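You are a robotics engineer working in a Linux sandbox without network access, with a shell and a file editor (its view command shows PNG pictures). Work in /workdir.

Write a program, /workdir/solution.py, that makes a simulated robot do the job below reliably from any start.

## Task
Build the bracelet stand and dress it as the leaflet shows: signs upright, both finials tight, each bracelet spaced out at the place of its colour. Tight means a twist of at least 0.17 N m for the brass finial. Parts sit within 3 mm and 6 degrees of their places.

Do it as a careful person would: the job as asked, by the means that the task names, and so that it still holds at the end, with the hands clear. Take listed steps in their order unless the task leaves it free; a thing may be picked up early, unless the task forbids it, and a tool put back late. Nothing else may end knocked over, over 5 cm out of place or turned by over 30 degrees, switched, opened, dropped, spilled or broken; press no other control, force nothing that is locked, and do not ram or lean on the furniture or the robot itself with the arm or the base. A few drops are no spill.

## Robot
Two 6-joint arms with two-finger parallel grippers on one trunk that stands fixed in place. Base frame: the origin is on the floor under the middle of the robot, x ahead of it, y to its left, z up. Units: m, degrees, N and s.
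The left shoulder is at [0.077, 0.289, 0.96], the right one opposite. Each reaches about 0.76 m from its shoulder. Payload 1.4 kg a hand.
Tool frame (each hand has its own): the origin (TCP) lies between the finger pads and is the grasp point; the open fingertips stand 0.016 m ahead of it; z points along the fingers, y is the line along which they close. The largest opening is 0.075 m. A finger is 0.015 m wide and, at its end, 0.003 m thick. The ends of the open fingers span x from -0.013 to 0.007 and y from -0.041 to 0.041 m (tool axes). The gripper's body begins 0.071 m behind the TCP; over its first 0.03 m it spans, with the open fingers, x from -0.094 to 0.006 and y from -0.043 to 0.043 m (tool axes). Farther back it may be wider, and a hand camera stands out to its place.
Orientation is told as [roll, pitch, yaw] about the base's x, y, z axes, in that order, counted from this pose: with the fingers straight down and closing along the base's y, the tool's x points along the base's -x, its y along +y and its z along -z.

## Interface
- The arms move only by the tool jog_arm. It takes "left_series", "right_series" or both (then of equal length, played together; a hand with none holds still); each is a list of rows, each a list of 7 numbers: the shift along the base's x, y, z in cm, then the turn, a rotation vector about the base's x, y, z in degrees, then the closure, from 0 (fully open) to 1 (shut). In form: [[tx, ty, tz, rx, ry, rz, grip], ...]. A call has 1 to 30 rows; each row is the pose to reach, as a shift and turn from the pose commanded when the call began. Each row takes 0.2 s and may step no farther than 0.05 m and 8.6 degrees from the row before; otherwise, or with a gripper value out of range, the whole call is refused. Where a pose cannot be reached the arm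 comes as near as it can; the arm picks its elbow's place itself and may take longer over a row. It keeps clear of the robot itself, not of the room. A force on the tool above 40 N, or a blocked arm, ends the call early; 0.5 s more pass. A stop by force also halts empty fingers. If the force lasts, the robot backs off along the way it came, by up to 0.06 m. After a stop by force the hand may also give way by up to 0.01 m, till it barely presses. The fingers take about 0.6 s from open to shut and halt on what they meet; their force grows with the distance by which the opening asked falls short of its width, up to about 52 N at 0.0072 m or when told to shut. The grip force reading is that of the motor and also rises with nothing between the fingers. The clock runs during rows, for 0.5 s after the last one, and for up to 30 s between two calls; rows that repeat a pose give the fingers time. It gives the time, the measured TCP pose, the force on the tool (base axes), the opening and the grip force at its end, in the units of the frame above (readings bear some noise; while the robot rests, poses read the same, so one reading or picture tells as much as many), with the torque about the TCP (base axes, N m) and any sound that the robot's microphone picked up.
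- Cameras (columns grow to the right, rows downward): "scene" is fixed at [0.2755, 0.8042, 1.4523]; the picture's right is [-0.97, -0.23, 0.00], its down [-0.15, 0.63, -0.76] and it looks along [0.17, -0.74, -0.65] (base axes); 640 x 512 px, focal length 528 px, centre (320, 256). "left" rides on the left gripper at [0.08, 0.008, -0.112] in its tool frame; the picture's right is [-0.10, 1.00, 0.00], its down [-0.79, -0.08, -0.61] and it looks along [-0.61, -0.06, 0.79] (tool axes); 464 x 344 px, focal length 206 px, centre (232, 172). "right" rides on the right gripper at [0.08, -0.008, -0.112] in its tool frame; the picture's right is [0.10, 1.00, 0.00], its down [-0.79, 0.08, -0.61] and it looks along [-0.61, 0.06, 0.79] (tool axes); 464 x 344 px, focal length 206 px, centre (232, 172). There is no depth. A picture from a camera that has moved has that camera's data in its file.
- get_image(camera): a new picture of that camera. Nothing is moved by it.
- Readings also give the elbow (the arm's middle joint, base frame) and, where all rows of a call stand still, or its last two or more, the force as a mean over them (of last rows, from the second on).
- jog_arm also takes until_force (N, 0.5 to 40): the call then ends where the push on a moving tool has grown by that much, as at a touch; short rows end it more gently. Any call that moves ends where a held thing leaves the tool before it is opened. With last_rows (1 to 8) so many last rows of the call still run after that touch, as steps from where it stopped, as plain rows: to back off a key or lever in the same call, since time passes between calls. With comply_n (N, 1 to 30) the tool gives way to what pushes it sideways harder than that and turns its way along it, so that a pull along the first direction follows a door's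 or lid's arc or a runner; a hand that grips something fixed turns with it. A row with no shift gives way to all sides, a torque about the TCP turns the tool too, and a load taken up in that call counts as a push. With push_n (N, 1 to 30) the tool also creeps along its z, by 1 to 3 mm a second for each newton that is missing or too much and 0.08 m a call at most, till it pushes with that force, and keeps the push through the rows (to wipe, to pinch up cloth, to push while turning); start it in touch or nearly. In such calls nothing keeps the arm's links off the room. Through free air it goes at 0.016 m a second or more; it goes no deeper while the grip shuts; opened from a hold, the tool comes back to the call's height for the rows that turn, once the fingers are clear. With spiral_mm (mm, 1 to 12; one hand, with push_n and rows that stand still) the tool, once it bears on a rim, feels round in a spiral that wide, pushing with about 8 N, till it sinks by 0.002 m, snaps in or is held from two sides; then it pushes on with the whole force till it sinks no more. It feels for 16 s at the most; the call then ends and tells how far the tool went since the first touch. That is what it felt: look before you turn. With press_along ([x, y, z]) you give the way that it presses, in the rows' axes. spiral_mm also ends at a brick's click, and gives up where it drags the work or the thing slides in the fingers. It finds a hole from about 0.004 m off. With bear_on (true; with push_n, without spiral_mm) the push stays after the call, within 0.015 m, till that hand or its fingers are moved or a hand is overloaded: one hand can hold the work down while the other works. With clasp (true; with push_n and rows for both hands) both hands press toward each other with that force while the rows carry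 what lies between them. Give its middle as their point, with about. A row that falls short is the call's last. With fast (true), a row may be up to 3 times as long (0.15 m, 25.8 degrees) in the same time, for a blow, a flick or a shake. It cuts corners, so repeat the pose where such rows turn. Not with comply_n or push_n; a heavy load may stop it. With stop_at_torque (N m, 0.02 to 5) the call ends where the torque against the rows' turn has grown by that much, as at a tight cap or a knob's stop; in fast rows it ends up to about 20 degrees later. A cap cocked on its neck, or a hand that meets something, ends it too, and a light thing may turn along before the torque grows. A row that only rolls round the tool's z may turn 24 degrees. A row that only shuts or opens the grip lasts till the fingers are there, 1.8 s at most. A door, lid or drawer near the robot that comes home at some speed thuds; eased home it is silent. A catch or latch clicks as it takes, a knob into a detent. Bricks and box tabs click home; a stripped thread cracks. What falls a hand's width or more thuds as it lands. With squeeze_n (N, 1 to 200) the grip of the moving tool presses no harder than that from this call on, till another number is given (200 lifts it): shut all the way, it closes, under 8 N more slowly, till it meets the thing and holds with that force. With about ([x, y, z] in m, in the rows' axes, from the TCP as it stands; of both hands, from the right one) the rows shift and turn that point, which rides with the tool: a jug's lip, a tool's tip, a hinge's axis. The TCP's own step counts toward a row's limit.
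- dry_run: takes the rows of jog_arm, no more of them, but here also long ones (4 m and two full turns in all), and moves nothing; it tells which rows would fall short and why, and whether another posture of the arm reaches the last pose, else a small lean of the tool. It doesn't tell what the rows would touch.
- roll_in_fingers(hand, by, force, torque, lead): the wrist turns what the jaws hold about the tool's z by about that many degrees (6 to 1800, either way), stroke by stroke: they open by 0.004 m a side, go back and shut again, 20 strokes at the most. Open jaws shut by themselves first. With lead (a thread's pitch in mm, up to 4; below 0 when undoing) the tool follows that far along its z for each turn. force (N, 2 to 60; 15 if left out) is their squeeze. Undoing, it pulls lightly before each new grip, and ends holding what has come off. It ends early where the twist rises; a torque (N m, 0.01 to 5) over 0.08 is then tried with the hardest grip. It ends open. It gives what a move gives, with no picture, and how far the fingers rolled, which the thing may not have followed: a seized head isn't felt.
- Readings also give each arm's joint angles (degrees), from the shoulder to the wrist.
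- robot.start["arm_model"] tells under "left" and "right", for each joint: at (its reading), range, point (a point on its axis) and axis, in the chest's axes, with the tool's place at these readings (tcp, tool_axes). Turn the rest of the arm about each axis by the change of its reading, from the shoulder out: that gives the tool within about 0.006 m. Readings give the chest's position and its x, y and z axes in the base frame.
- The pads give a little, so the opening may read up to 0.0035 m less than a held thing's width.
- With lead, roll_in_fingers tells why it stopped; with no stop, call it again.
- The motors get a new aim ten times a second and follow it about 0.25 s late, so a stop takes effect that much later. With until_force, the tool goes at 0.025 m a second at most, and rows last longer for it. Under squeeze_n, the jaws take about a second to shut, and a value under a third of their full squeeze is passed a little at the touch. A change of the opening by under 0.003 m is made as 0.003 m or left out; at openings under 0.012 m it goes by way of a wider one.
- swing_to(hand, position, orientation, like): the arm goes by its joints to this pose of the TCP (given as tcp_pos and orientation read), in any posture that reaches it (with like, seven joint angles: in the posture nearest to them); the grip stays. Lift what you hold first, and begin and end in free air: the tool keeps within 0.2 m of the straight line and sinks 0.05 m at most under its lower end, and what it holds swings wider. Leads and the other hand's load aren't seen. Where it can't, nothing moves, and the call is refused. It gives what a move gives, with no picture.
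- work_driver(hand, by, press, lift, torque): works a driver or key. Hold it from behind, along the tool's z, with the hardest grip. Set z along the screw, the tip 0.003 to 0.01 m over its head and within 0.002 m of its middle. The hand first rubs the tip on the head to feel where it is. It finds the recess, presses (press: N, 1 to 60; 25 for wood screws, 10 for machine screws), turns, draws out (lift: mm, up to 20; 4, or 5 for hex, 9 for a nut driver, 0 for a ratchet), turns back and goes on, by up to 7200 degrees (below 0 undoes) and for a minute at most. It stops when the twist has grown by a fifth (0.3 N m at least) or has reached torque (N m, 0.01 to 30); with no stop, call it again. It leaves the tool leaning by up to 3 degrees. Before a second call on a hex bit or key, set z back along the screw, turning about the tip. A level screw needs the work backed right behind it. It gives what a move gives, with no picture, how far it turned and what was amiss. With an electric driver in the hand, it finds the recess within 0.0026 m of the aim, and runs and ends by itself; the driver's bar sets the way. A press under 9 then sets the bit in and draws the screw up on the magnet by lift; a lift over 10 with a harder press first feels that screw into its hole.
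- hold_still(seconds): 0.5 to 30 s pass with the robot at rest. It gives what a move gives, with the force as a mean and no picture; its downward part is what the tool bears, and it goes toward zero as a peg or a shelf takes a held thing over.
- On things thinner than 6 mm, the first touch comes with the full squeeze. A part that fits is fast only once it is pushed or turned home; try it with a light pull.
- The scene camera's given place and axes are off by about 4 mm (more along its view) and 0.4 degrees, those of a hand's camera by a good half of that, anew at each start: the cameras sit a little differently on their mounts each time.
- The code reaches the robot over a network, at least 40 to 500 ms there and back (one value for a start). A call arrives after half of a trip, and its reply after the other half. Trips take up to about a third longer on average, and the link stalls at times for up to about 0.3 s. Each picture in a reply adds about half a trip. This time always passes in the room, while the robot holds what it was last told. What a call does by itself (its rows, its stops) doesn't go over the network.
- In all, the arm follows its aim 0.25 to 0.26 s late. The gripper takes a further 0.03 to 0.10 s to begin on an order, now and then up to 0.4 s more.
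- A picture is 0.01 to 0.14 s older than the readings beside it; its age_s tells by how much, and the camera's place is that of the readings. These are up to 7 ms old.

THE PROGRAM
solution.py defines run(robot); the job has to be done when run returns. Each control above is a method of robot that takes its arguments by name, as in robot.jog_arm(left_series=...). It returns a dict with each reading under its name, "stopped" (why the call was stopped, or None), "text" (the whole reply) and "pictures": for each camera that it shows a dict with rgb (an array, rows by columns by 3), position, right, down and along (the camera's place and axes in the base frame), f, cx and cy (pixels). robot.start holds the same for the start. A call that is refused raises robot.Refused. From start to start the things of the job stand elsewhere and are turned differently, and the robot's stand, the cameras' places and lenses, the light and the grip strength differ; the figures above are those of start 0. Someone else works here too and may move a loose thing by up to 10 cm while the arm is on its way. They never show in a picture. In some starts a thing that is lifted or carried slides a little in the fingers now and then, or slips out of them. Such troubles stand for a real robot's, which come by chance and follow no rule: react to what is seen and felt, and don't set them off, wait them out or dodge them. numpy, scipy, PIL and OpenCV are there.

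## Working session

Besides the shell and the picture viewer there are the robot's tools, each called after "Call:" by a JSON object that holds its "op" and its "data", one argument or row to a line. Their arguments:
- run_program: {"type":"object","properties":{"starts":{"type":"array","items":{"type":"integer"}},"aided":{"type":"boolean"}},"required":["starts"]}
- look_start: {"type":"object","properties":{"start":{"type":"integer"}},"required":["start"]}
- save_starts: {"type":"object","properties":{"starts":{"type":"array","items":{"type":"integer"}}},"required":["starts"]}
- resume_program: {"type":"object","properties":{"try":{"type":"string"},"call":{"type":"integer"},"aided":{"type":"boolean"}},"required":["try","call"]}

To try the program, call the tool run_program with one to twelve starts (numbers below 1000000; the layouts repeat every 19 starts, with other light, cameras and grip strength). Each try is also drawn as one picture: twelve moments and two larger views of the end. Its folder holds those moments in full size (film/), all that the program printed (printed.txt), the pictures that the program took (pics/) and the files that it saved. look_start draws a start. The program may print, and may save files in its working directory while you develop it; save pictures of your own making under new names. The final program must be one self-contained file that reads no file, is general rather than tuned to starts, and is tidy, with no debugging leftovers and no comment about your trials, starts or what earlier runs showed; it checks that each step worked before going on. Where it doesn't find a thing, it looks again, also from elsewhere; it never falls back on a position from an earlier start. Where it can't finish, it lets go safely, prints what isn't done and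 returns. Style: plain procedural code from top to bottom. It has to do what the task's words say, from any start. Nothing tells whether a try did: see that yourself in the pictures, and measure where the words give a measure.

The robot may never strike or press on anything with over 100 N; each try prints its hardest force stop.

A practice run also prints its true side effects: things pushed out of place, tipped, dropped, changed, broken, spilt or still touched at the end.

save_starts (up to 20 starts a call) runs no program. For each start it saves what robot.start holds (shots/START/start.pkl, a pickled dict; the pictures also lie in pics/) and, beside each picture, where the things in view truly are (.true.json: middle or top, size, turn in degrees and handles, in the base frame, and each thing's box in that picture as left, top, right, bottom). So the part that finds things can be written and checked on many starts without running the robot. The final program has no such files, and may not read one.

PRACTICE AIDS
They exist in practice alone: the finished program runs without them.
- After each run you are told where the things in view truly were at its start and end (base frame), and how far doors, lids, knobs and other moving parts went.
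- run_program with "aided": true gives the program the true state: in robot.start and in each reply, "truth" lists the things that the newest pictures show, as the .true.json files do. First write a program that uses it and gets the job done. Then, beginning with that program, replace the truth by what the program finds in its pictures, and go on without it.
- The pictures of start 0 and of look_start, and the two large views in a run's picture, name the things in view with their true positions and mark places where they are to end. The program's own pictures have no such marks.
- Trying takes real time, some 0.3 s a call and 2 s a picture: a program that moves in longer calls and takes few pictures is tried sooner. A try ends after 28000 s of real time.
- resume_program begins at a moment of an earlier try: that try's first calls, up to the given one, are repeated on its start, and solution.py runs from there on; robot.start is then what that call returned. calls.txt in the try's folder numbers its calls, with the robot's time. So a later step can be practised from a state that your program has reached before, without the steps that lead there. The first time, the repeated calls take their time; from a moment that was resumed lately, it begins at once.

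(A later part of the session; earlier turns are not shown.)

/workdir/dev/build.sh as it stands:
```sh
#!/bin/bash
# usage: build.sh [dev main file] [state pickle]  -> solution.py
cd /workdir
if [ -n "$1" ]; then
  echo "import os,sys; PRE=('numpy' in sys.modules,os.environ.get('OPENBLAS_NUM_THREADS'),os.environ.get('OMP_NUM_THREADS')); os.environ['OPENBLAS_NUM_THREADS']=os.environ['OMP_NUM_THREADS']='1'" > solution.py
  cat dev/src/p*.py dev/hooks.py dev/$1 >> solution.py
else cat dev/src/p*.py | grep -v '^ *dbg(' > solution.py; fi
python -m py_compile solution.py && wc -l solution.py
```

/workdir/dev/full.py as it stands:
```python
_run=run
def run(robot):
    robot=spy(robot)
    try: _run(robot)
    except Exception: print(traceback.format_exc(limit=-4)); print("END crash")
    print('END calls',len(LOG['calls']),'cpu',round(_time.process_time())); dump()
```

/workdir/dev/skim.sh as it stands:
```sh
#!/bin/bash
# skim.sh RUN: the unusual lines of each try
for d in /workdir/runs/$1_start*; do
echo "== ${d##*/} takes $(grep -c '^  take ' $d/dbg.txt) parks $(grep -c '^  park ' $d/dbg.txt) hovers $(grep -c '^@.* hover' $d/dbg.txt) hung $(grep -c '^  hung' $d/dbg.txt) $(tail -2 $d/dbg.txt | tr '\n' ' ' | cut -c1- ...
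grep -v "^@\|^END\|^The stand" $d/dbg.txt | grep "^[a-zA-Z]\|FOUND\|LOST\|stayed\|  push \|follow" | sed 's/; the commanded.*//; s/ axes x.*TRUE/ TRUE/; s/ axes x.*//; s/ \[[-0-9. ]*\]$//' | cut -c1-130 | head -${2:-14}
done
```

```bash
cd /workdir/dev; grep -n -A60 "step yellow" ../runs/065_start114/dbg.txt | cut -c1-170 | head -90; grep -B8 -A8 "wall isn" ../runs/065_start116/dbg.txt | cut -c1-170
```

```text
357:@ 29 step yellow bracelet call 728 shot 135 cpu 96
358-  take yellow bracelet ('left', 5) [0.386 0.275 0.778] tool z [-0.250 -0.338 -0.907]
359-  seen [-2.4 -0.3 0.0 0.0 0.0 0.3] 0.5828
360-  seen [-0.0 -0.1 0.1 0.0 -0.0 0.2] 0.5444
361-  at [-1.2 -2.1 -1.9 -0.1 -0.1 -0.3]
362-  width 0.0667 0.065
363-  hold [0.0 0.0 0.0 0.0 0.0 0.0] 0.479 0.479 0.0667
364-@ 30 hover yellow bracelet call 740 shot 138 cpu 104
365-  hold [0.2 -0.0 1.1 0.0 0.4 -0.1] 0.3015 0.2557 0.0662
366-  base [0.0 0.0 0.0 0.0 0.0 0.0] 0.5714 25
367-  mate [-0.3 1.4 -0.2 0.4 0.0 -0.1] 0.434
368-  mouth [-2.2 6.8 -3.3 0.1 0.2 -0.2]
369-@ 31 hover yellow bracelet call 747 shot 139 cpu 105
370-  hold [0.0 -0.0 0.0 0.0 0.0 -0.0] 0.2923 0.2923 0.0662
371-  base [0.0 0.0 0.0 0.0 0.0 0.0] 0.1 27
372-  mate [0.1 -0.3 0.1 -0.2 0.0 0.1] 0.09564
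373-yellow bracelet: the base isn't where it was
374:@ 32 step yellow bracelet call 748 shot 140 cpu 105
375-     fits upright 0.58
376-  candidate base 0.5625 upright [0.406 0.017 0.754] -> 0.5765 upright [0.406 0.018 0.754]
377-  FOUND base upright [0.406 0.018 0.754] axes x [1.000 -0.030 -0.001] z [0.001 -0.002 1.000]
378-@ 33 hover yellow bracelet call 759 shot 143 cpu 113
379-  hold [0.0 -0.0 0.0 0.0 -0.0 0.0] 0.1244 0.1244 0.0662
380-  base [0.0 0.0 0.0 0.0 0.0 0.0] 0.44 22
381-  mate [-0.0 -0.6 0.1 -0.3 0.0 -0.4] 0.3424
382-  mouth [-3.1 6.4 -3.5 0.2 0.5 -0.2]
383-  hold [0.0 -0.0 0.0 -0.0 -0.0 -0.0] 0.08788 0.08788 0.066
384-  base [0.0 0.0 0.0 0.0 0.0 0.0] 0.5526 35
385-  mate [-1.0 1.4 0.8 0.2 0.0 -0.1] 0.4478
386-  hung [2.1 -7.9 2.8 -1.2 -1.2 -0.5] 0
387-  hold [0.0 -0.0 0.0 0.0 -0.0 -0.0] 0.08448 0.08448 0.066
388-  base [-0.9 0.3 0.9 -0.0 -0.1 -0.3] 0.6667 33
389-  mate [-0.7 1.4 0.9 -0.3 -0.1 0.0] 0.4388
390-  hung [0.8 -4.6 2.0 -1.7 -0.8 -0.6] 5.514
391-  hold [0.0 -0.0 0.0 -0.0 -0.0 0.0] 0.1169 0.1169 0.066
392-  base [-0.5 -0.4 0.6 -0.0 -0.0 -0.4] 0.7027 34
393-  mate [-1.0 1.1 0.8 -0.2 0.0 -0.3] 0.4514
394-  hung [0.6 -1.6 2.5 -1.5 -0.6 -0.4] 8.707
395-  hold [0.0 -0.0 0.0 0.0 0.0 0.0] 0.09565 0.09565 0.066
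396-  base [-0.5 -0.2 0.7 -0.0 -0.1 -0.3] 0.6486 34
397-  mate [-0.7 1.5 1.2 -0.5 -0.2 -0.0] 0.4363
398-  hung [0.9 1.1 2.0 -1.3 -0.6 -0.4] 9.827
399-  hold [0.0 -0.0 0.0 -0.0 -0.0 0.0] 0.1341 0.1341 0.066
400-  base [-0.8 -0.4 0.8 -0.0 -0.1 -0.2] 0.7429 32
401-  mate [-0.9 -0.1 1.0 -0.0 -0.1 0.1] 0.3939
402-  hung [0.8 -1.5 2.6 -1.7 -0.9 -0.5] 9.071
403-  hold [0.0 -0.0 0.0 0.0 -0.0 0.0] 0.08988 0.08988 0.066
404-  base [-0.9 -1.0 0.5 0.0 -0.0 -0.2] 0.6944 33
405-  mate [-1.1 0.9 0.8 -0.4 -0.1 0.1] 0.4633
406-  hung [1.2 1.1 2.3 -1.5 -0.6 -0.6] 10.07
407-  base [-0.8 0.4 0.9 -0.1 -0.1 -0.5] 0.6981 50
408-  mate [-0.8 1.3 1.0 0.1 -0.2 0.2] 0.3603
409-  CHECK yellow bracelet [-10.2 -0.6 0.1] 2.629 0.4377 0.4377 0.4503
410-  take yellow bracelet ('right', 5) [0.375 -0.037 0.833] tool z [0.237 0.349 -0.907]
411-  seen [1.2 0.7 0.0 -0.0 0.0 -1.1] 0.5753
412-  seen [0.5 1.3 -0.0 -0.0 0.0 -1.5] 0.5995
413-  at [-0.4 0.3 0.8 0.1 -0.2 0.2]
414-  width 0.0665 0.065
415-  hold [0.0 0.0 0.0 0.0 0.0 0.0] 0.4631 0.4631 0.0665
416-  hold [0.0 0.0 0.0 0.0 0.0 0.0] 0.4325 0.4325 0.0665
417-  base [0.2 1.6 0.7 -0.1 -0.0 -0.6] 0.8395 78
418-  mate [0.0 3.5 0.0 -0.6 0.1 0.6] 0.5797
419-  hung [0.5 1.0 0.5 0.3 -0.1 0.1] 0
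420-  hold [-0.1 -0.0 -0.4 0.0 0.4 0.1] 0.4702 0.4453 0.0665
421-  base [0.1 1.4 0.5 -0.1 -0.0 -0.5] 0.8625 77
422-  mate [-0.0 3.3 -0.2 -0.6 0.1 0.6] 0.6153
423-  hung [-1.0 -1.6 -0.3 0.0 0.1 0.0] -0.7285
424-  hold [-0.0 -0.0 0.0 -0.0 -0.0 -0.0] 0.5059 0.5059 0.0665
425-  base [0.2 1.4 0.8 -0.1 -0.0 -0.5] 0.8375 77
426-  mate [0.1 3.3 0.1 -0.6 0.1 0.5] 0.6086
427-  hung [-0.9 -0.5 -0.1 -0.0 -0.0 0.1] 0.3894
428:@ 34 step yellow bracelet call 806 shot 157 cpu 116
429-  base [0.9 0.6 0.3 -0.0 -0.0 -0.7] 0.8333 87
430-  mate [0.5 1.0 0.2 -0.5 -0.1 0.3] 0.7123
431-  CHECK yellow bracelet [-0.568 -0.337 -0.053] 1.394 0.6196 0.6196 0.1504
432-@ 35 step teal bracelet call 807 shot 158 cpu 117
433-  park teal bracelet left 13 lying [0.497 0.275]
434-  take teal bracelet ('left', 13) [0.307 0.163 0.750] tool z [0.296 -0.172 -0.940]
435-  seen [0.5 -1.2 -0.0 -0.0 -0.0 0.0] 0.6091
436-  seen [0.4 -0.1 -0.2 -0.0 0.0 -0.1] 0.6003
437-  at [-2.3 0.9 -0.8 0.5 0.8 0.1]
438-  width 0.0662 0.065
439-  hold [-0.5 0.1 -0.3 0.0 -0.0 -0.0] 0.5714 0.5266 0.0662
440-  hold [-0.4 -0.0 -0.0 0.0 -0.6 0.0] 0.5479 0.5377 0.0662
441-  down [-2.5 -2.1 -0.6 0.1 0.2 -0.3]
442-@ 36 step teal bracelet call 824 shot 162 cpu 121
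443-  take teal bracelet ('left', 10) [0.495 0.273 0.750] tool z [-0.000 -0.574 -0.819]
444-  seen [-1.2 0.3 -0.3 0.0 0.0 0.0] 0.4557
445-  seen [-0.5 0.2 -0.2 0.0 0.0 -0.0] 0.4853
446-  at [0.4 -1.4 -0.8 0.0 -0.5 -0.2]
  lag [-1.1 1.0 -0.7 -0.4 -0.1 1.4]
  lag [-0.3 3.3 -0.6 -0.2 0.1 1.9]
  base [-2.0 3.8 0.7] 0.75
@ 2 face call 161 shot 64 cpu 64
  slide [0.4 -0.0 22.5] [0.370 0.000 0.000] {}
  base [0.078 0.689 0.250] 0.74
  at [-1.4 2.5 6.1 0.6 0.5 0.4] left 0.0635 21 21
  width 0 0.0635
base: its wall isn't between the fingers
  stayed base [-0.2 -0.6 -0.3 0.1 -0.3 -0.0] 0.7466
@ 3 face call 181 shot 68 cpu 66
  slide [0.4 -0.0 22.7] [0.370 0.000 0.000] {}
  base [-0.459 0.818 -0.050] 0.79
  at [-1.0 -0.4 0.5 -0.3 0.2 -0.1] right 0.0635 21 21
  width 0.0635 0.0635
  lag [-0.8 -2.0 -0.8 -0.9 0.3 1.3]
  lag [-1.5 1.7 -0.7 0.3 0.4 0.2]
```

```bash
cd /workdir/dev; ./build.sh && cp ../solution.py /tmp/final1.py && python unused.py /tmp/final1.py && ./build.sh full.py; df -h /workdir | tail -1
```

```text
2771 solution.py
max line 140 0
2920 solution.py
/dev/vda        252G  8.0G   74G  10% /
```

Call:
{"op": "run_program", "data": {
  "starts": [121,122,123,124,125,126,127]
}}

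```text
start 121: the program ran to its end; ended at 2700 s after 1039 calls; force stops 0; side effects: none; picture: runs/066_start121/film.png
truly, at the start (base frame, m): weighted stand base middle [0.466, -0.029, 0.754], turned -92.0 degrees; short oak post middle [0.505, 0.2, 0.809], turned -90.0 degrees; square brass collar middle [0.447, 0.148, 0.744], turned -124.0 degrees; velvet bar middle [0.6, 0.371, 0.763], turned -103.0 degrees; tall oak post middle [0.505, 0.26, 0.852], turned -90.0 degrees; square brass collar middle [0.354, 0.451, 0.744], turned 31.0 degrees; velvet bar middle [0.488, -0.464, 0.763], turned -91.0 degrees; sign plate middle [0.51, -0.245, 0.773], turned -90.0 degrees; sign plate middle [0.55, -0.245, 0.773], turned -90.0 degrees; sign plate middle [0.47, -0.245, 0.773], turned -90.0 degrees; wide laced bracelet middle [0.255, -0.328, 0.778], turned -89.0 degrees; wide laced bracelet middle [0.264, 0.056, 0.75], turned -77.0 degrees; wide laced bracelet middle [0.35, 0.253, 0.778], turned -100.0 degrees; wide laced bracelet middle [0.291, -0.128, 0.75], turned -93.0 degrees; wide laced bracelet middle [0.342, 0.206, 0.778], turned -100.0 degrees; wide laced bracelet middle [0.359, 0.3, 0.778], turned -100.0 degrees
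truly, at the end (base frame, m): weighted stand base middle [0.373, 0.007, 0.754], turned -90.0 degrees; square brass collar middle [0.343, 0.007, 0.772], turned -90.0 degrees; velvet bar middle [0.439, 0.006, 0.925], turned 89.0 degrees; tall oak post middle [0.439, 0.007, 0.852], turned -91.0 degrees; square brass collar middle [0.439, 0.007, 0.772], turned 0.0 degrees; velvet bar middle [0.343, 0.007, 0.84], turned 89.0 degrees; sign plate middle [0.287, 0.071, 0.773], turned -90.0 degrees; sign plate middle [0.287, 0.006, 0.773], turned -90.0 degrees; sign plate middle [0.287, -0.057, 0.773], turned -90.0 degrees; wide laced bracelet middle [0.344, 0.098, 0.833], turned -91.0 degrees; wide laced bracelet middle [0.345, 0.053, 0.833], turned 90.0 degrees; wide laced bracelet middle [0.342, -0.037, 0.833], turned -91.0 degrees; wide laced bracelet middle [0.341, -0.082, 0.833], turned -93.0 degrees; wide laced bracelet middle [0.441, 0.097, 0.918], turned 90.0 degrees; wide laced bracelet middle [0.44, 0.052, 0.918], turned 89.0 degrees; wide laced bracelet middle [0.44, -0.039, 0.918], turned -91.0 degrees
The stand is built and dressed.
END calls 1039 cpu 158

start 122: the program ran to its end; ended at 2614 s after 1102 calls; force stops 0; side effects: none; picture: runs/066_start122/film.png
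truly, at the start (base frame, m): weighted stand base middle [0.493, 0.034, 0.754], turned 89.0 degrees; short oak post middle [0.555, 0.25, 0.809], turned -90.0 degrees; square brass collar middle [0.521, 0.557, 0.744], turned 116.0 degrees; velvet bar middle [0.456, 0.333, 0.763], turned 90.0 degrees; tall oak post middle [0.555, 0.31, 0.852], turned -90.0 degrees; square brass collar middle [0.655, 0.244, 0.744], turned 64.0 degrees; velvet bar middle [0.458, -0.223, 0.763], turned -94.0 degrees; sign plate middle [0.56, -0.195, 0.773], turned -90.0 degrees; sign plate middle [0.6, -0.195, 0.773], turned -90.0 degrees; sign plate middle [0.52, -0.195, 0.773], turned -90.0 degrees; wide laced bracelet middle [0.31, -0.247, 0.778], turned -84.0 degrees; wide laced bracelet middle [0.357, 0.21, 0.75], turned 46.0 degrees; wide laced bracelet middle [0.335, 0.374, 0.778], turned -90.0 degrees; wide laced bracelet middle [0.314, 0.018, 0.75], turned 37.0 degrees; wide laced bracelet middle [0.245, 0.267, 0.75], turned 171.0 degrees; wide laced bracelet middle [0.263, 0.455, 0.75], turned 171.0 degrees
truly, at the end (base frame, m): weighted stand base middle [0.37, -0.002, 0.754], turned -90.0 degrees; short oak post middle [0.357, 0.01, 0.808], turned -94.0 degrees; square brass collar middle [0.436, -0.002, 0.772], turned 0.0 degrees; velvet bar middle [0.386, 0.008, 0.797], turned -94.0 degrees; tall oak post middle [0.432, -0.005, 0.852], turned -90.0 degrees; square brass collar middle [0.339, -0.002, 0.772], turned -1.0 degrees; velvet bar middle [0.429, -0.008, 0.925], turned -91.0 degrees; wide laced bracelet middle [0.31, -0.247, 0.778], turned -84.0 degrees; wide laced bracelet middle [0.357, 0.21, 0.75], turned 46.0 degrees; wide laced bracelet middle [0.335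, 0.374, 0.778], turned -90.0 degrees; wide laced bracelet middle [0.441, -0.227, 0.75], turned 115.0 degrees; wide laced bracelet middle [0.263, 0.455, 0.75], turned 171.0 degrees; wide laced bracelet middle [0.304, -0.2, 0.778], turned -84.0 degrees; wide laced bracelet middle [0.315, -0.295, 0.778], turned -84.0 degrees; brass finial middle [0.41, -0.013, 0.958], turned -47.0 degrees; brass finial middle [0.502, -0.001, 0.753], turned -104.0 degrees
Not done: finial, finial, yellow bracelet, teal bracelet, purple bracelet, orange bracelet, white bracelet, red bracelet, blue bracelet, green bracelet
END calls 1102 cpu 258

start 123: the program ran to its end; ended at 3338 s after 1338 calls; force stops 0; side effects: none; picture: runs/066_start123/film.png
truly, at the start (base frame, m): weighted stand base middle [0.321, 0.006, 0.754], turned -24.0 degrees; short oak post middle [0.455, 0.2, 0.809], turned -90.0 degrees; square brass collar middle [0.538, 0.313, 0.744], turned -162.0 degrees; velvet bar middle [0.371, 0.417, 0.763], turned -109.0 degrees; tall oak post middle [0.455, 0.26, 0.852], turned -90.0 degrees; square brass collar middle [0.345, 0.211, 0.744], turned 115.0 degrees; velvet bar middle [0.54, -0.187, 0.763], turned 91.0 degrees; sign plate middle [0.46, -0.245, 0.773], turned -90.0 degrees; sign plate middle [0.5, -0.245, 0.773], turned -90.0 degrees; sign plate middle [0.42, -0.245, 0.773], turned -90.0 degrees; wide laced bracelet middle [0.295, -0.277, 0.778], turned -89.0 degrees; wide laced bracelet middle [0.207, 0.22, 0.778], turned -94.0 degrees; wide laced bracelet middle [0.214, 0.316, 0.778], turned -94.0 degrees; wide laced bracelet middle [0.203, -0.281, 0.772], turned -21.0 degrees; wide laced bracelet middle [0.211, 0.268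, 0.778], turned -94.0 degrees; wide laced bracelet middle [0.239, 0.474, 0.75], turned 7.0 degrees
truly, at the end (base frame, m): weighted stand base middle [0.373, 0.013, 0.754], turned -88.0 degrees; velvet bar middle [0.343, 0.013, 0.84], turned 91.0 degrees; square brass collar middle [0.343, 0.012, 0.772], turned -179.0 degrees; velvet bar middle [0.439, 0.015, 0.925], turned 93.0 degrees; sign plate middle [0.284, 0.075, 0.773], turned -88.0 degrees; sign plate middle [0.287, 0.01, 0.773], turned -88.0 degrees; wide laced bracelet middle [0.34, 0.101, 0.833], turned -89.0 degrees; wide laced bracelet middle [0.341, 0.059, 0.833], turned -89.0 degrees; wide laced bracelet middle [0.434, 0.103, 0.918], turned 93.0 degrees; wide laced bracelet middle [0.435, 0.059, 0.918], turned 93.0 degrees; wide laced bracelet middle [0.443, -0.029, 0.918], turned -88.0 degrees; wide laced bracelet middle [0.443, -0.074, 0.918], turned -88.0 degrees; brass finial middle [0.343, 0.012, 0.873], turned -31.0 degrees; brass finial middle [0.439, 0.015, 0.958], turned -82.0 degrees; bangle tray middle [0.213, 0.292, 0.748], turned -94.0 degrees; bangle tray middle [0.295, -0.253, 0.748], turned -89.0 degrees
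The stand is built and dressed.
END calls 1338 cpu 233

start 124: the program ran to its end; ended at 2761 s after 1089 calls; force stops 0; side effects: none; picture: runs/066_start124/film.png
truly, at the start (base frame, m): weighted stand base middle [0.475, -0.05, 0.754], turned -90.0 degrees; short oak post middle [0.555, 0.15, 0.809], turned -90.0 degrees; square brass collar middle [0.472, 0.117, 0.744], turned -2.0 degrees; velvet bar middle [0.649, 0.014, 0.763], turned 81.0 degrees; tall oak post middle [0.555, 0.21, 0.852], turned -90.0 degrees; square brass collar middle [0.443, 0.45, 0.744], turned -141.0 degrees; velvet bar middle [0.455, -0.321, 0.763], turned -97.0 degrees; sign plate middle [0.56, -0.295, 0.773], turned -90.0 degrees; sign plate middle [0.6, -0.295, 0.773], turned -90.0 degrees; sign plate middle [0.52, -0.295, 0.773], turned -90.0 degrees; wide laced bracelet middle [0.347, -0.405, 0.778], turned -84.0 degrees; wide laced bracelet middle [0.305, 0.091, 0.75], turned 88.0 degrees; wide laced bracelet middle [0.429, 0.305, 0.75], turned -20.0 degrees; wide laced bracelet middle [0.305, -0.187, 0.75], turned -149.0 degrees; wide laced bracelet middle [0.474, 0.201, 0.772], turned -149.0 degrees; wide laced bracelet middle [0.311, 0.331, 0.778], turned -90.0 degrees
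truly, at the end (base frame, m): weighted stand base middle [0.372, -0.015, 0.754], turned -90.0 degrees; velvet bar middle [0.437, -0.015, 0.925], turned 90.0 degrees; tall oak post middle [0.438, -0.015, 0.852], turned -180.0 degrees; square brass collar middle [0.437, -0.015, 0.772], turned 179.0 degrees; velvet bar middle [0.341, -0.015, 0.84], turned -90.0 degrees; sign plate middle [0.286, 0.049, 0.773], turned -90.0 degrees; sign plate middle [0.286, -0.015, 0.773], turned -90.0 degrees; sign plate middle [0.286, -0.079, 0.773], turned -90.0 degrees; wide laced bracelet middle [0.341, 0.074, 0.833], turned 90.0 degrees; wide laced bracelet middle [0.34, 0.03, 0.833], turned -90.0 degrees; wide laced bracelet middle [0.341, -0.062, 0.833], turned 90.0 degrees; wide laced bracelet middle [0.343, -0.105, 0.833], turned -90.0 degrees; wide laced bracelet middle [0.435, 0.073, 0.918], turned 90.0 degrees; wide laced bracelet middle [0.437, 0.03, 0.918], turned 90.0 degrees; wide laced bracelet middle [0.436, -0.06, 0.918], turned -90.0 degrees; wide laced bracelet middle [0.437, -0.105, 0.918], turned -90.0 degrees
The stand is built and dressed.
END calls 1089 cpu 168

start 125: the program ran to its end; ended at 3074 s after 1176 calls; force stops 0; side effects: none; picture: runs/066_start125/film.png
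truly, at the start (base frame, m): weighted stand base middle [0.418, 0.103, 0.754], turned 86.0 degrees; short oak post middle [0.555, 0.3, 0.809], turned -90.0 degrees; square brass collar middle [0.464, 0.305, 0.744], turned -80.0 degrees; velvet bar middle [0.574, 0.528, 0.763], turned 79.0 degrees; tall oak post middle [0.555, 0.36, 0.852], turned -90.0 degrees; square brass collar middle [0.691, 0.242, 0.744], turned -92.0 degrees; velvet bar middle [0.457, -0.215, 0.763], turned -91.0 degrees; sign plate middle [0.56, -0.145, 0.773], turned -90.0 degrees; sign plate middle [0.6, -0.145, 0.773], turned -90.0 degrees; sign plate middle [0.52, -0.145, 0.773], turned -90.0 degrees; wide laced bracelet middle [0.261, -0.267, 0.75], turned -180.0 degrees; wide laced bracelet middle [0.347, 0.264, 0.778], turned -75.0 degrees; wide laced bracelet middle [0.273, 0.53, 0.772], turned 178.0 degrees; wide laced bracelet middle [0.347, -0.064, 0.75], turned -157.0 degrees; wide laced bracelet middle [0.335, 0.311, 0.778], turned -75.0 degrees; wide laced bracelet middle [0.417, 0.6, 0.75], turned -12.0 degrees
truly, at the end (base frame, m): weighted stand base middle [0.387, 0.027, 0.754], turned -90.0 degrees; square brass collar middle [0.357, 0.027, 0.772], turned -90.0 degrees; velvet bar middle [0.357, 0.027, 0.84], turned -90.0 degrees; tall oak post middle [0.453, 0.027, 0.852], turned -88.0 degrees; square brass collar middle [0.453, 0.027, 0.772], turned 180.0 degrees; velvet bar middle [0.452, 0.027, 0.925], turned -88.0 degrees; sign plate middle [0.3, 0.09, 0.773], turned -90.0 degrees; sign plate middle [0.301, 0.026, 0.773], turned -89.0 degrees; sign plate middle [0.301, -0.038, 0.773], turned -89.0 degrees; wide laced bracelet middle [0.357, 0.117, 0.833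], turned 90.0 degrees; wide laced bracelet middle [0.359, 0.072, 0.833], turned -90.0 degrees; wide laced bracelet middle [0.356, -0.017, 0.833], turned 90.0 degrees; wide laced bracelet middle [0.359, -0.063, 0.833], turned -90.0 degrees; wide laced bracelet middle [0.447, 0.118, 0.918], turned -88.0 degrees; wide laced bracelet middle [0.452, 0.072, 0.918], turned 92.0 degrees; wide laced bracelet middle [0.454, -0.02, 0.918], turned -88.0 degrees
The stand is built and dressed.
END calls 1176 cpu 181

start 126: the program ran to its end; ended at 3485 s after 1227 calls; force stops 0; side effects: none; picture: runs/066_start126/film.png
truly, at the start (base frame, m): weighted stand base middle [0.446, 0.121, 0.754], turned -178.0 degrees; short oak post middle [0.605, 0.3, 0.809], turned -90.0 degrees; square brass collar middle [0.756, 0.316, 0.744], turned 127.0 degrees; velvet bar middle [0.553, 0.404, 0.763], turned -92.0 degrees; tall oak post middle [0.605, 0.36, 0.852], turned -90.0 degrees; square brass collar middle [0.63, 0.508, 0.744], turned -39.0 degrees; velvet bar middle [0.483, -0.177, 0.763], turned -93.0 degrees; sign plate middle [0.61, -0.145, 0.773], turned -90.0 degrees; sign plate middle [0.65, -0.145, 0.773], turned -90.0 degrees; sign plate middle [0.57, -0.145, 0.773], turned -90.0 degrees; wide laced bracelet middle [0.387, -0.228, 0.778], turned -96.0 degrees; wide laced bracelet middle [0.357, 0.321, 0.772], turned 176.0 degrees; wide laced bracelet middle [0.44, 0.426, 0.778], turned -84.0 degrees; wide laced bracelet middle [0.325, -0.049, 0.75], turned -89.0 degrees; wide laced bracelet middle [0.445, 0.378, 0.778], turned -84.0 degrees; wide laced bracelet middle [0.383, 0.568, 0.75], turned -82.0 degrees
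truly, at the end (base frame, m): weighted stand base middle [0.407, 0.059, 0.754], turned -89.0 degrees; velvet bar middle [0.377, 0.059, 0.84], turned 92.0 degrees; tall oak post middle [0.473, 0.06, 0.852], turned -88.0 degrees; square brass collar middle [0.473, 0.06, 0.772], turned -179.0 degrees; velvet bar middle [0.473, 0.06, 0.925], turned -88.0 degrees; sign plate middle [0.322, -0.007, 0.773], turned -89.0 degrees; wide laced bracelet middle [0.374, 0.147, 0.833], turned -88.0 degrees; wide laced bracelet middle [0.377, 0.103, 0.833], turned 92.0 degrees; wide laced bracelet middle [0.379, 0.015, 0.833], turned 92.0 degrees; wide laced bracelet middle [0.382, -0.03, 0.833], turned -87.0 degrees; wide laced bracelet middle [0.47, 0.15, 0.918], turned 92.0 degrees; wide laced bracelet middle [0.473, 0.105, 0.918], turned 91.0 degrees; wide laced bracelet middle [0.474, 0.014, 0.918], turned -89.0 degrees; wide laced bracelet middle [0.475, -0.03, 0.918], turned -89.0 degrees; brass finial middle [0.377, 0.059, 0.873], turned 36.0 degrees; brass finial middle [0.473, 0.06, 0.958], turned -174.0 degrees
The stand is built and dressed.
END calls 1227 cpu 184

start 127: the program ran to its end; ended at 3324 s after 1180 calls; force stops 0; side effects: none; picture: runs/066_start127/film.png
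truly, at the start (base frame, m): weighted stand base middle [0.398, 0.117, 0.754], turned 104.0 degrees; short oak post middle [0.555, 0.3, 0.809], turned -90.0 degrees; square brass collar middle [0.725, 0.489, 0.744], turned -170.0 degrees; velvet bar middle [0.643, 0.275, 0.763], turned -97.0 degrees; tall oak post middle [0.555, 0.36, 0.852], turned -90.0 degrees; square brass collar middle [0.482, 0.308, 0.744], turned 173.0 degrees; velvet bar middle [0.444, -0.348, 0.763], turned -73.0 degrees; sign plate middle [0.56, -0.145, 0.773], turned -90.0 degrees; sign plate middle [0.6, -0.145, 0.773], turned -90.0 degrees; sign plate middle [0.52, -0.145, 0.773], turned -90.0 degrees; wide laced bracelet middle [0.326, -0.207, 0.778], turned -92.0 degrees; wide laced bracelet middle [0.41, 0.319, 0.75], turned -15.0 degrees; wide laced bracelet middle [0.458, 0.42, 0.75], turned 91.0 degrees; wide laced bracelet middle [0.441, -0.107, 0.75], turned 97.0 degrees; wide laced bracelet middle [0.263, 0.407, 0.75], turned -179.0 degrees; wide laced bracelet middle [0.31, 0.581, 0.75], turned 10.0 degrees
truly, at the end (base frame, m): weighted stand base middle [0.377, 0.038, 0.754], turned -90.0 degrees; square brass collar middle [0.347, 0.038, 0.772], turned 90.0 degrees; velvet bar middle [0.443, 0.038, 0.925], turned -91.0 degrees; tall oak post middle [0.443, 0.038, 0.852], turned -91.0 degrees; square brass collar middle [0.443, 0.038, 0.772], turned 89.0 degrees; velvet bar middle [0.347, 0.039, 0.84], turned 89.0 degrees; sign plate middle [0.291, 0.102, 0.773], turned -91.0 degrees; sign plate middle [0.291, 0.038, 0.773], turned -90.0 degrees; sign plate middle [0.29, -0.025, 0.773], turned -90.0 degrees; wide laced bracelet middle [0.346, 0.128, 0.833], turned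 -91.0 degrees; wide laced bracelet middle [0.349, 0.084, 0.833], turned 89.0 degrees; wide laced bracelet middle [0.347, -0.005, 0.833], turned 90.0 degrees; wide laced bracelet middle [0.347, -0.05, 0.833], turned -91.0 degrees; wide laced bracelet middle [0.446, 0.126, 0.918], turned 89.0 degrees; wide laced bracelet middle [0.445, 0.084, 0.918], turned 90.0 degrees; wide laced bracelet middle [0.442, -0.008, 0.918], turned -91.0 degrees
The stand is built and dressed.
END calls 1180 cpu 184
```

```bash
cd /workdir/dev; ./skim.sh 066 | cut -c1-180; grep -n "^@" ../runs/066_start122/dbg.txt | cut -c1-100
```

```text
== 066_start121 takes 28 parks 2 hovers 21 hung 22 The stand is built and dressed. END calls 1039 cpu 158 
== 066_start122 takes 14 parks 2 hovers 52 hung 0 Not done: finial, finial, yellow bracelet, teal bracelet, pu
  stayed collar 1 [1.6 0.3 0.9 -0.0 -0.0 -0.9] 0.5612
finial: it isn't between the fingers
  stayed finial 1 [0.9 -0.5 -0.1 -0.0 0.0 0.0] 0.127
  FOUND finial 1 upright
finial: it isn't between the fingers
  stayed finial 2 [-5.7 -2.7 -0.4 0.0 -0.0 -0.0] 0.1193
  FOUND finial 2 leaning
finial: the finial 1 is out of reach
  FOUND finial 1 leaning
finial: the finial 1 is out of reach
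  stayed finial 1 [-0.1 -1.0 0.1 0.0 -0.0 0.1] 0.479
finial: the finial 1 is out of reach
Not done: finial, finial, yellow bracelet, teal bracelet, purple bracelet, orange bracelet, white bracelet, red bracelet, blue bra
== 066_start123 takes 34 parks 7 hovers 20 hung 31 The stand is built and dressed. END calls 1338 cpu 233 
the left arm was stopped: ["row 25 (row 25: the arm would meet the robot's body; short by 0.004 m and 1.0 degrees)"]
  follow bracelet upright [0.294 -0.226 0.776] 3
base: it isn't where it was
  stayed base [1.6 2.3 0.1 -0.0 -0.0 1.0] 0.08296
  FOUND base upright
base: its wall isn't between the fingers
  stayed base [0.1 -0.9 -0.1 -0.1 0.0 0.1] 0.7237
base: the left arm was stopped: stopped in row 5 (left hand): the held thing left the tool
  stayed base [-4.2 4.6 -0.0 0.0 -0.0 9.2] 0.2233
  FOUND base upright
  FOUND collar 2 upright
  FOUND collar 2 upright
  FOUND collar 2 upright
== 066_start124 takes 29 parks 5 hovers 20 hung 24 The stand is built and dressed. END calls 1089 cpu 168 
== 066_start125 takes 30 parks 5 hovers 23 hung 20 The stand is built and dressed. END calls 1176 cpu 181 
finial: the left arm was stopped: stopped in row 4 (left hand): the held thing left the tool
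finial: the right arm was stopped: stopped in row 7 (right hand): the held thing left the tool
  LOST finial 2
  FOUND finial 2 lying
== 066_start126 takes 25 parks 4 hovers 34 hung 16 The stand is built and dressed. END calls 1227 cpu 184 
base: the left arm was stopped: stopped in row 9 (left hand): the held thing left the tool
  stayed base [-2.7 0.6 -0.2 -0.0 -0.0 -9.7] 0.2568
  FOUND base upright
  push collar 1 left [0.630 0.510] [-0.065 0.113 0.000]
  FOUND collar 1 upright
  push collar 2 left [0.757 0.318] [-0.043 0.025 0.000]
  FOUND collar 2 upright
== 066_start127 takes 30 parks 5 hovers 22 hung 23 The stand is built and dressed. END calls 1180 cpu 184 
  stayed collar 2 [0.0 -0.1 0.0 -0.0 0.0 -0.0] -0.233
  FOUND collar 2 upright
  push collar 2 left [0.767 0.436] [-0.092 0.092 0.000]
  FOUND collar 2 upright
  stayed bar 2 [-4.3 -1.3 0.7 -0.0 -0.0 0.1] 0.5933
1:@ 0 step black sign call 147 shot 62 cpu 69
2:@ 1 face call 147 shot 62 cpu 69
20:@ 2 face call 179 shot 68 cpu 75
38:@ 3 hover black sign call 211 shot 73 cpu 77
50:@ 4 step red sign call 222 shot 75 cpu 78
57:@ 5 hover red sign call 232 shot 78 cpu 79
69:@ 6 step cream sign call 243 shot 80 cpu 79
76:@ 7 hover cream sign call 253 shot 83 cpu 80
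88:@ 8 step tall post call 264 shot 85 cpu 80
89:@ 9 face call 264 shot 85 cpu 80
112:@ 10 hover tall post call 307 shot 94 cpu 87
124:@ 11 step short post call 318 shot 96 cpu 87
131:@ 12 hover short post call 328 shot 99 cpu 88
143:@ 13 step collar call 339 shot 101 cpu 88
147:@ 14 step collar call 346 shot 103 cpu 89
155:@ 15 hover collar call 364 shot 109 cpu 90
169:@ 16 step collar call 376 shot 111 cpu 90
176:@ 17 hover collar call 386 shot 114 cpu 91
190:@ 18 step bar call 398 shot 116 cpu 92
197:@ 19 hover bar call 411 shot 119 cpu 95
211:@ 20 step bar call 423 shot 121 cpu 96
218:@ 21 hover bar call 435 shot 124 cpu 97
228:@ 22 hover bar call 445 shot 125 cpu 97
242:@ 23 step finial call 457 shot 127 cpu 97
249:@ 24 hover finial call 469 shot 130 cpu 101
266:@ 25 step finial call 493 shot 134 cpu 101
277:@ 26 hover finial call 521 shot 143 cpu 113
290:@ 27 hover finial call 534 shot 146 cpu 114
302:@ 28 hover finial call 546 shot 149 cpu 115
317:@ 29 step finial call 560 shot 152 cpu 115
318:@ 30 hover finial call 561 shot 152 cpu 115
331:@ 31 hover finial call 574 shot 155 cpu 116
344:@ 32 hover finial call 587 shot 158 cpu 117
359:@ 33 step finial call 601 shot 161 cpu 117
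360:@ 34 hover finial call 602 shot 161 cpu 117
372:@ 35 hover finial call 614 shot 164 cpu 118
384:@ 36 hover finial call 626 shot 167 cpu 119
399:@ 37 step finial call 640 shot 170 cpu 119
400:@ 38 hover finial call 641 shot 170 cpu 119
413:@ 39 hover finial call 654 shot 173 cpu 120
426:@ 40 hover finial call 667 shot 176 cpu 121
441:@ 41 step finial call 681 shot 179 cpu 121
442:@ 42 hover finial call 682 shot 179 cpu 121
454:@ 43 hover finial call 694 shot 182 cpu 122
466:@ 44 hover finial call 706 shot 185 cpu 123
478:@ 45 hover finial call 718 shot 188 cpu 123
493:@ 46 step finial call 732 shot 191 cpu 124
494:@ 47 hover finial call 733 shot 191 cpu 124
506:@ 48 hover finial call 745 shot 194 cpu 125
519:@ 49 hover finial call 758 shot 197 cpu 125
534:@ 50 step finial call 772 shot 200 cpu 126
535:@ 51 hover finial call 773 shot 200 cpu 126
547:@ 52 hover finial call 785 shot 203 cpu 127
559:@ 53 hover finial call 797 shot 206 cpu 128
571:@ 54 hover finial call 809 shot 209 cpu 128
586:@ 55 step finial call 823 shot 212 cpu 129
587:@ 56 hover finial call 824 shot 212 cpu 129
602:@ 57 step finial call 838 shot 215 cpu 130
603:@ 58 hover finial call 839 shot 215 cpu 130
615:@ 59 hover finial call 851 shot 218 cpu 131
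627:@ 60 hover finial call 863 shot 221 cpu 131
639:@ 61 hover finial call 875 shot 224 cpu 132
654:@ 62 step finial call 889 shot 227 cpu 132
655:@ 63 hover finial call 890 shot 227 cpu 133
670:@ 64 step finial call 904 shot 230 cpu 133
671:@ 65 hover finial call 905 shot 230 cpu 134
683:@ 66 hover finial call 917 shot 233 cpu 134
695:@ 67 hover finial call 929 shot 236 cpu 135
707:@ 68 hover finial call 941 shot 239 cpu 136
722:@ 69 step finial call 955 shot 242 cpu 136
723:@ 70 hover finial call 956 shot 242 cpu 136
736:@ 71 hover finial call 969 shot 245 cpu 137
748:@ 72 hover finial call 981 shot 248 cpu 137
763:@ 73 step finial call 995 shot 251 cpu 138
764:@ 74 hover finial call 996 shot 251 cpu 138
776:@ 75 hover finial call 1008 shot 254 cpu 139
788:@ 76 hover finial call 1020 shot 257 cpu 140
800:@ 77 hover finial call 1032 shot 260 cpu 140
815:@ 78 step finial call 1046 shot 263 cpu 141
816:@ 79 hover finial call 1047 shot 263 cpu 141
831:@ 80 step finial call 1069 shot 265 cpu 141
837:@ 81 step finial call 1085 shot 271 cpu 191
842:@ 82 step finial call 1098 shot 275 cpu 228
```

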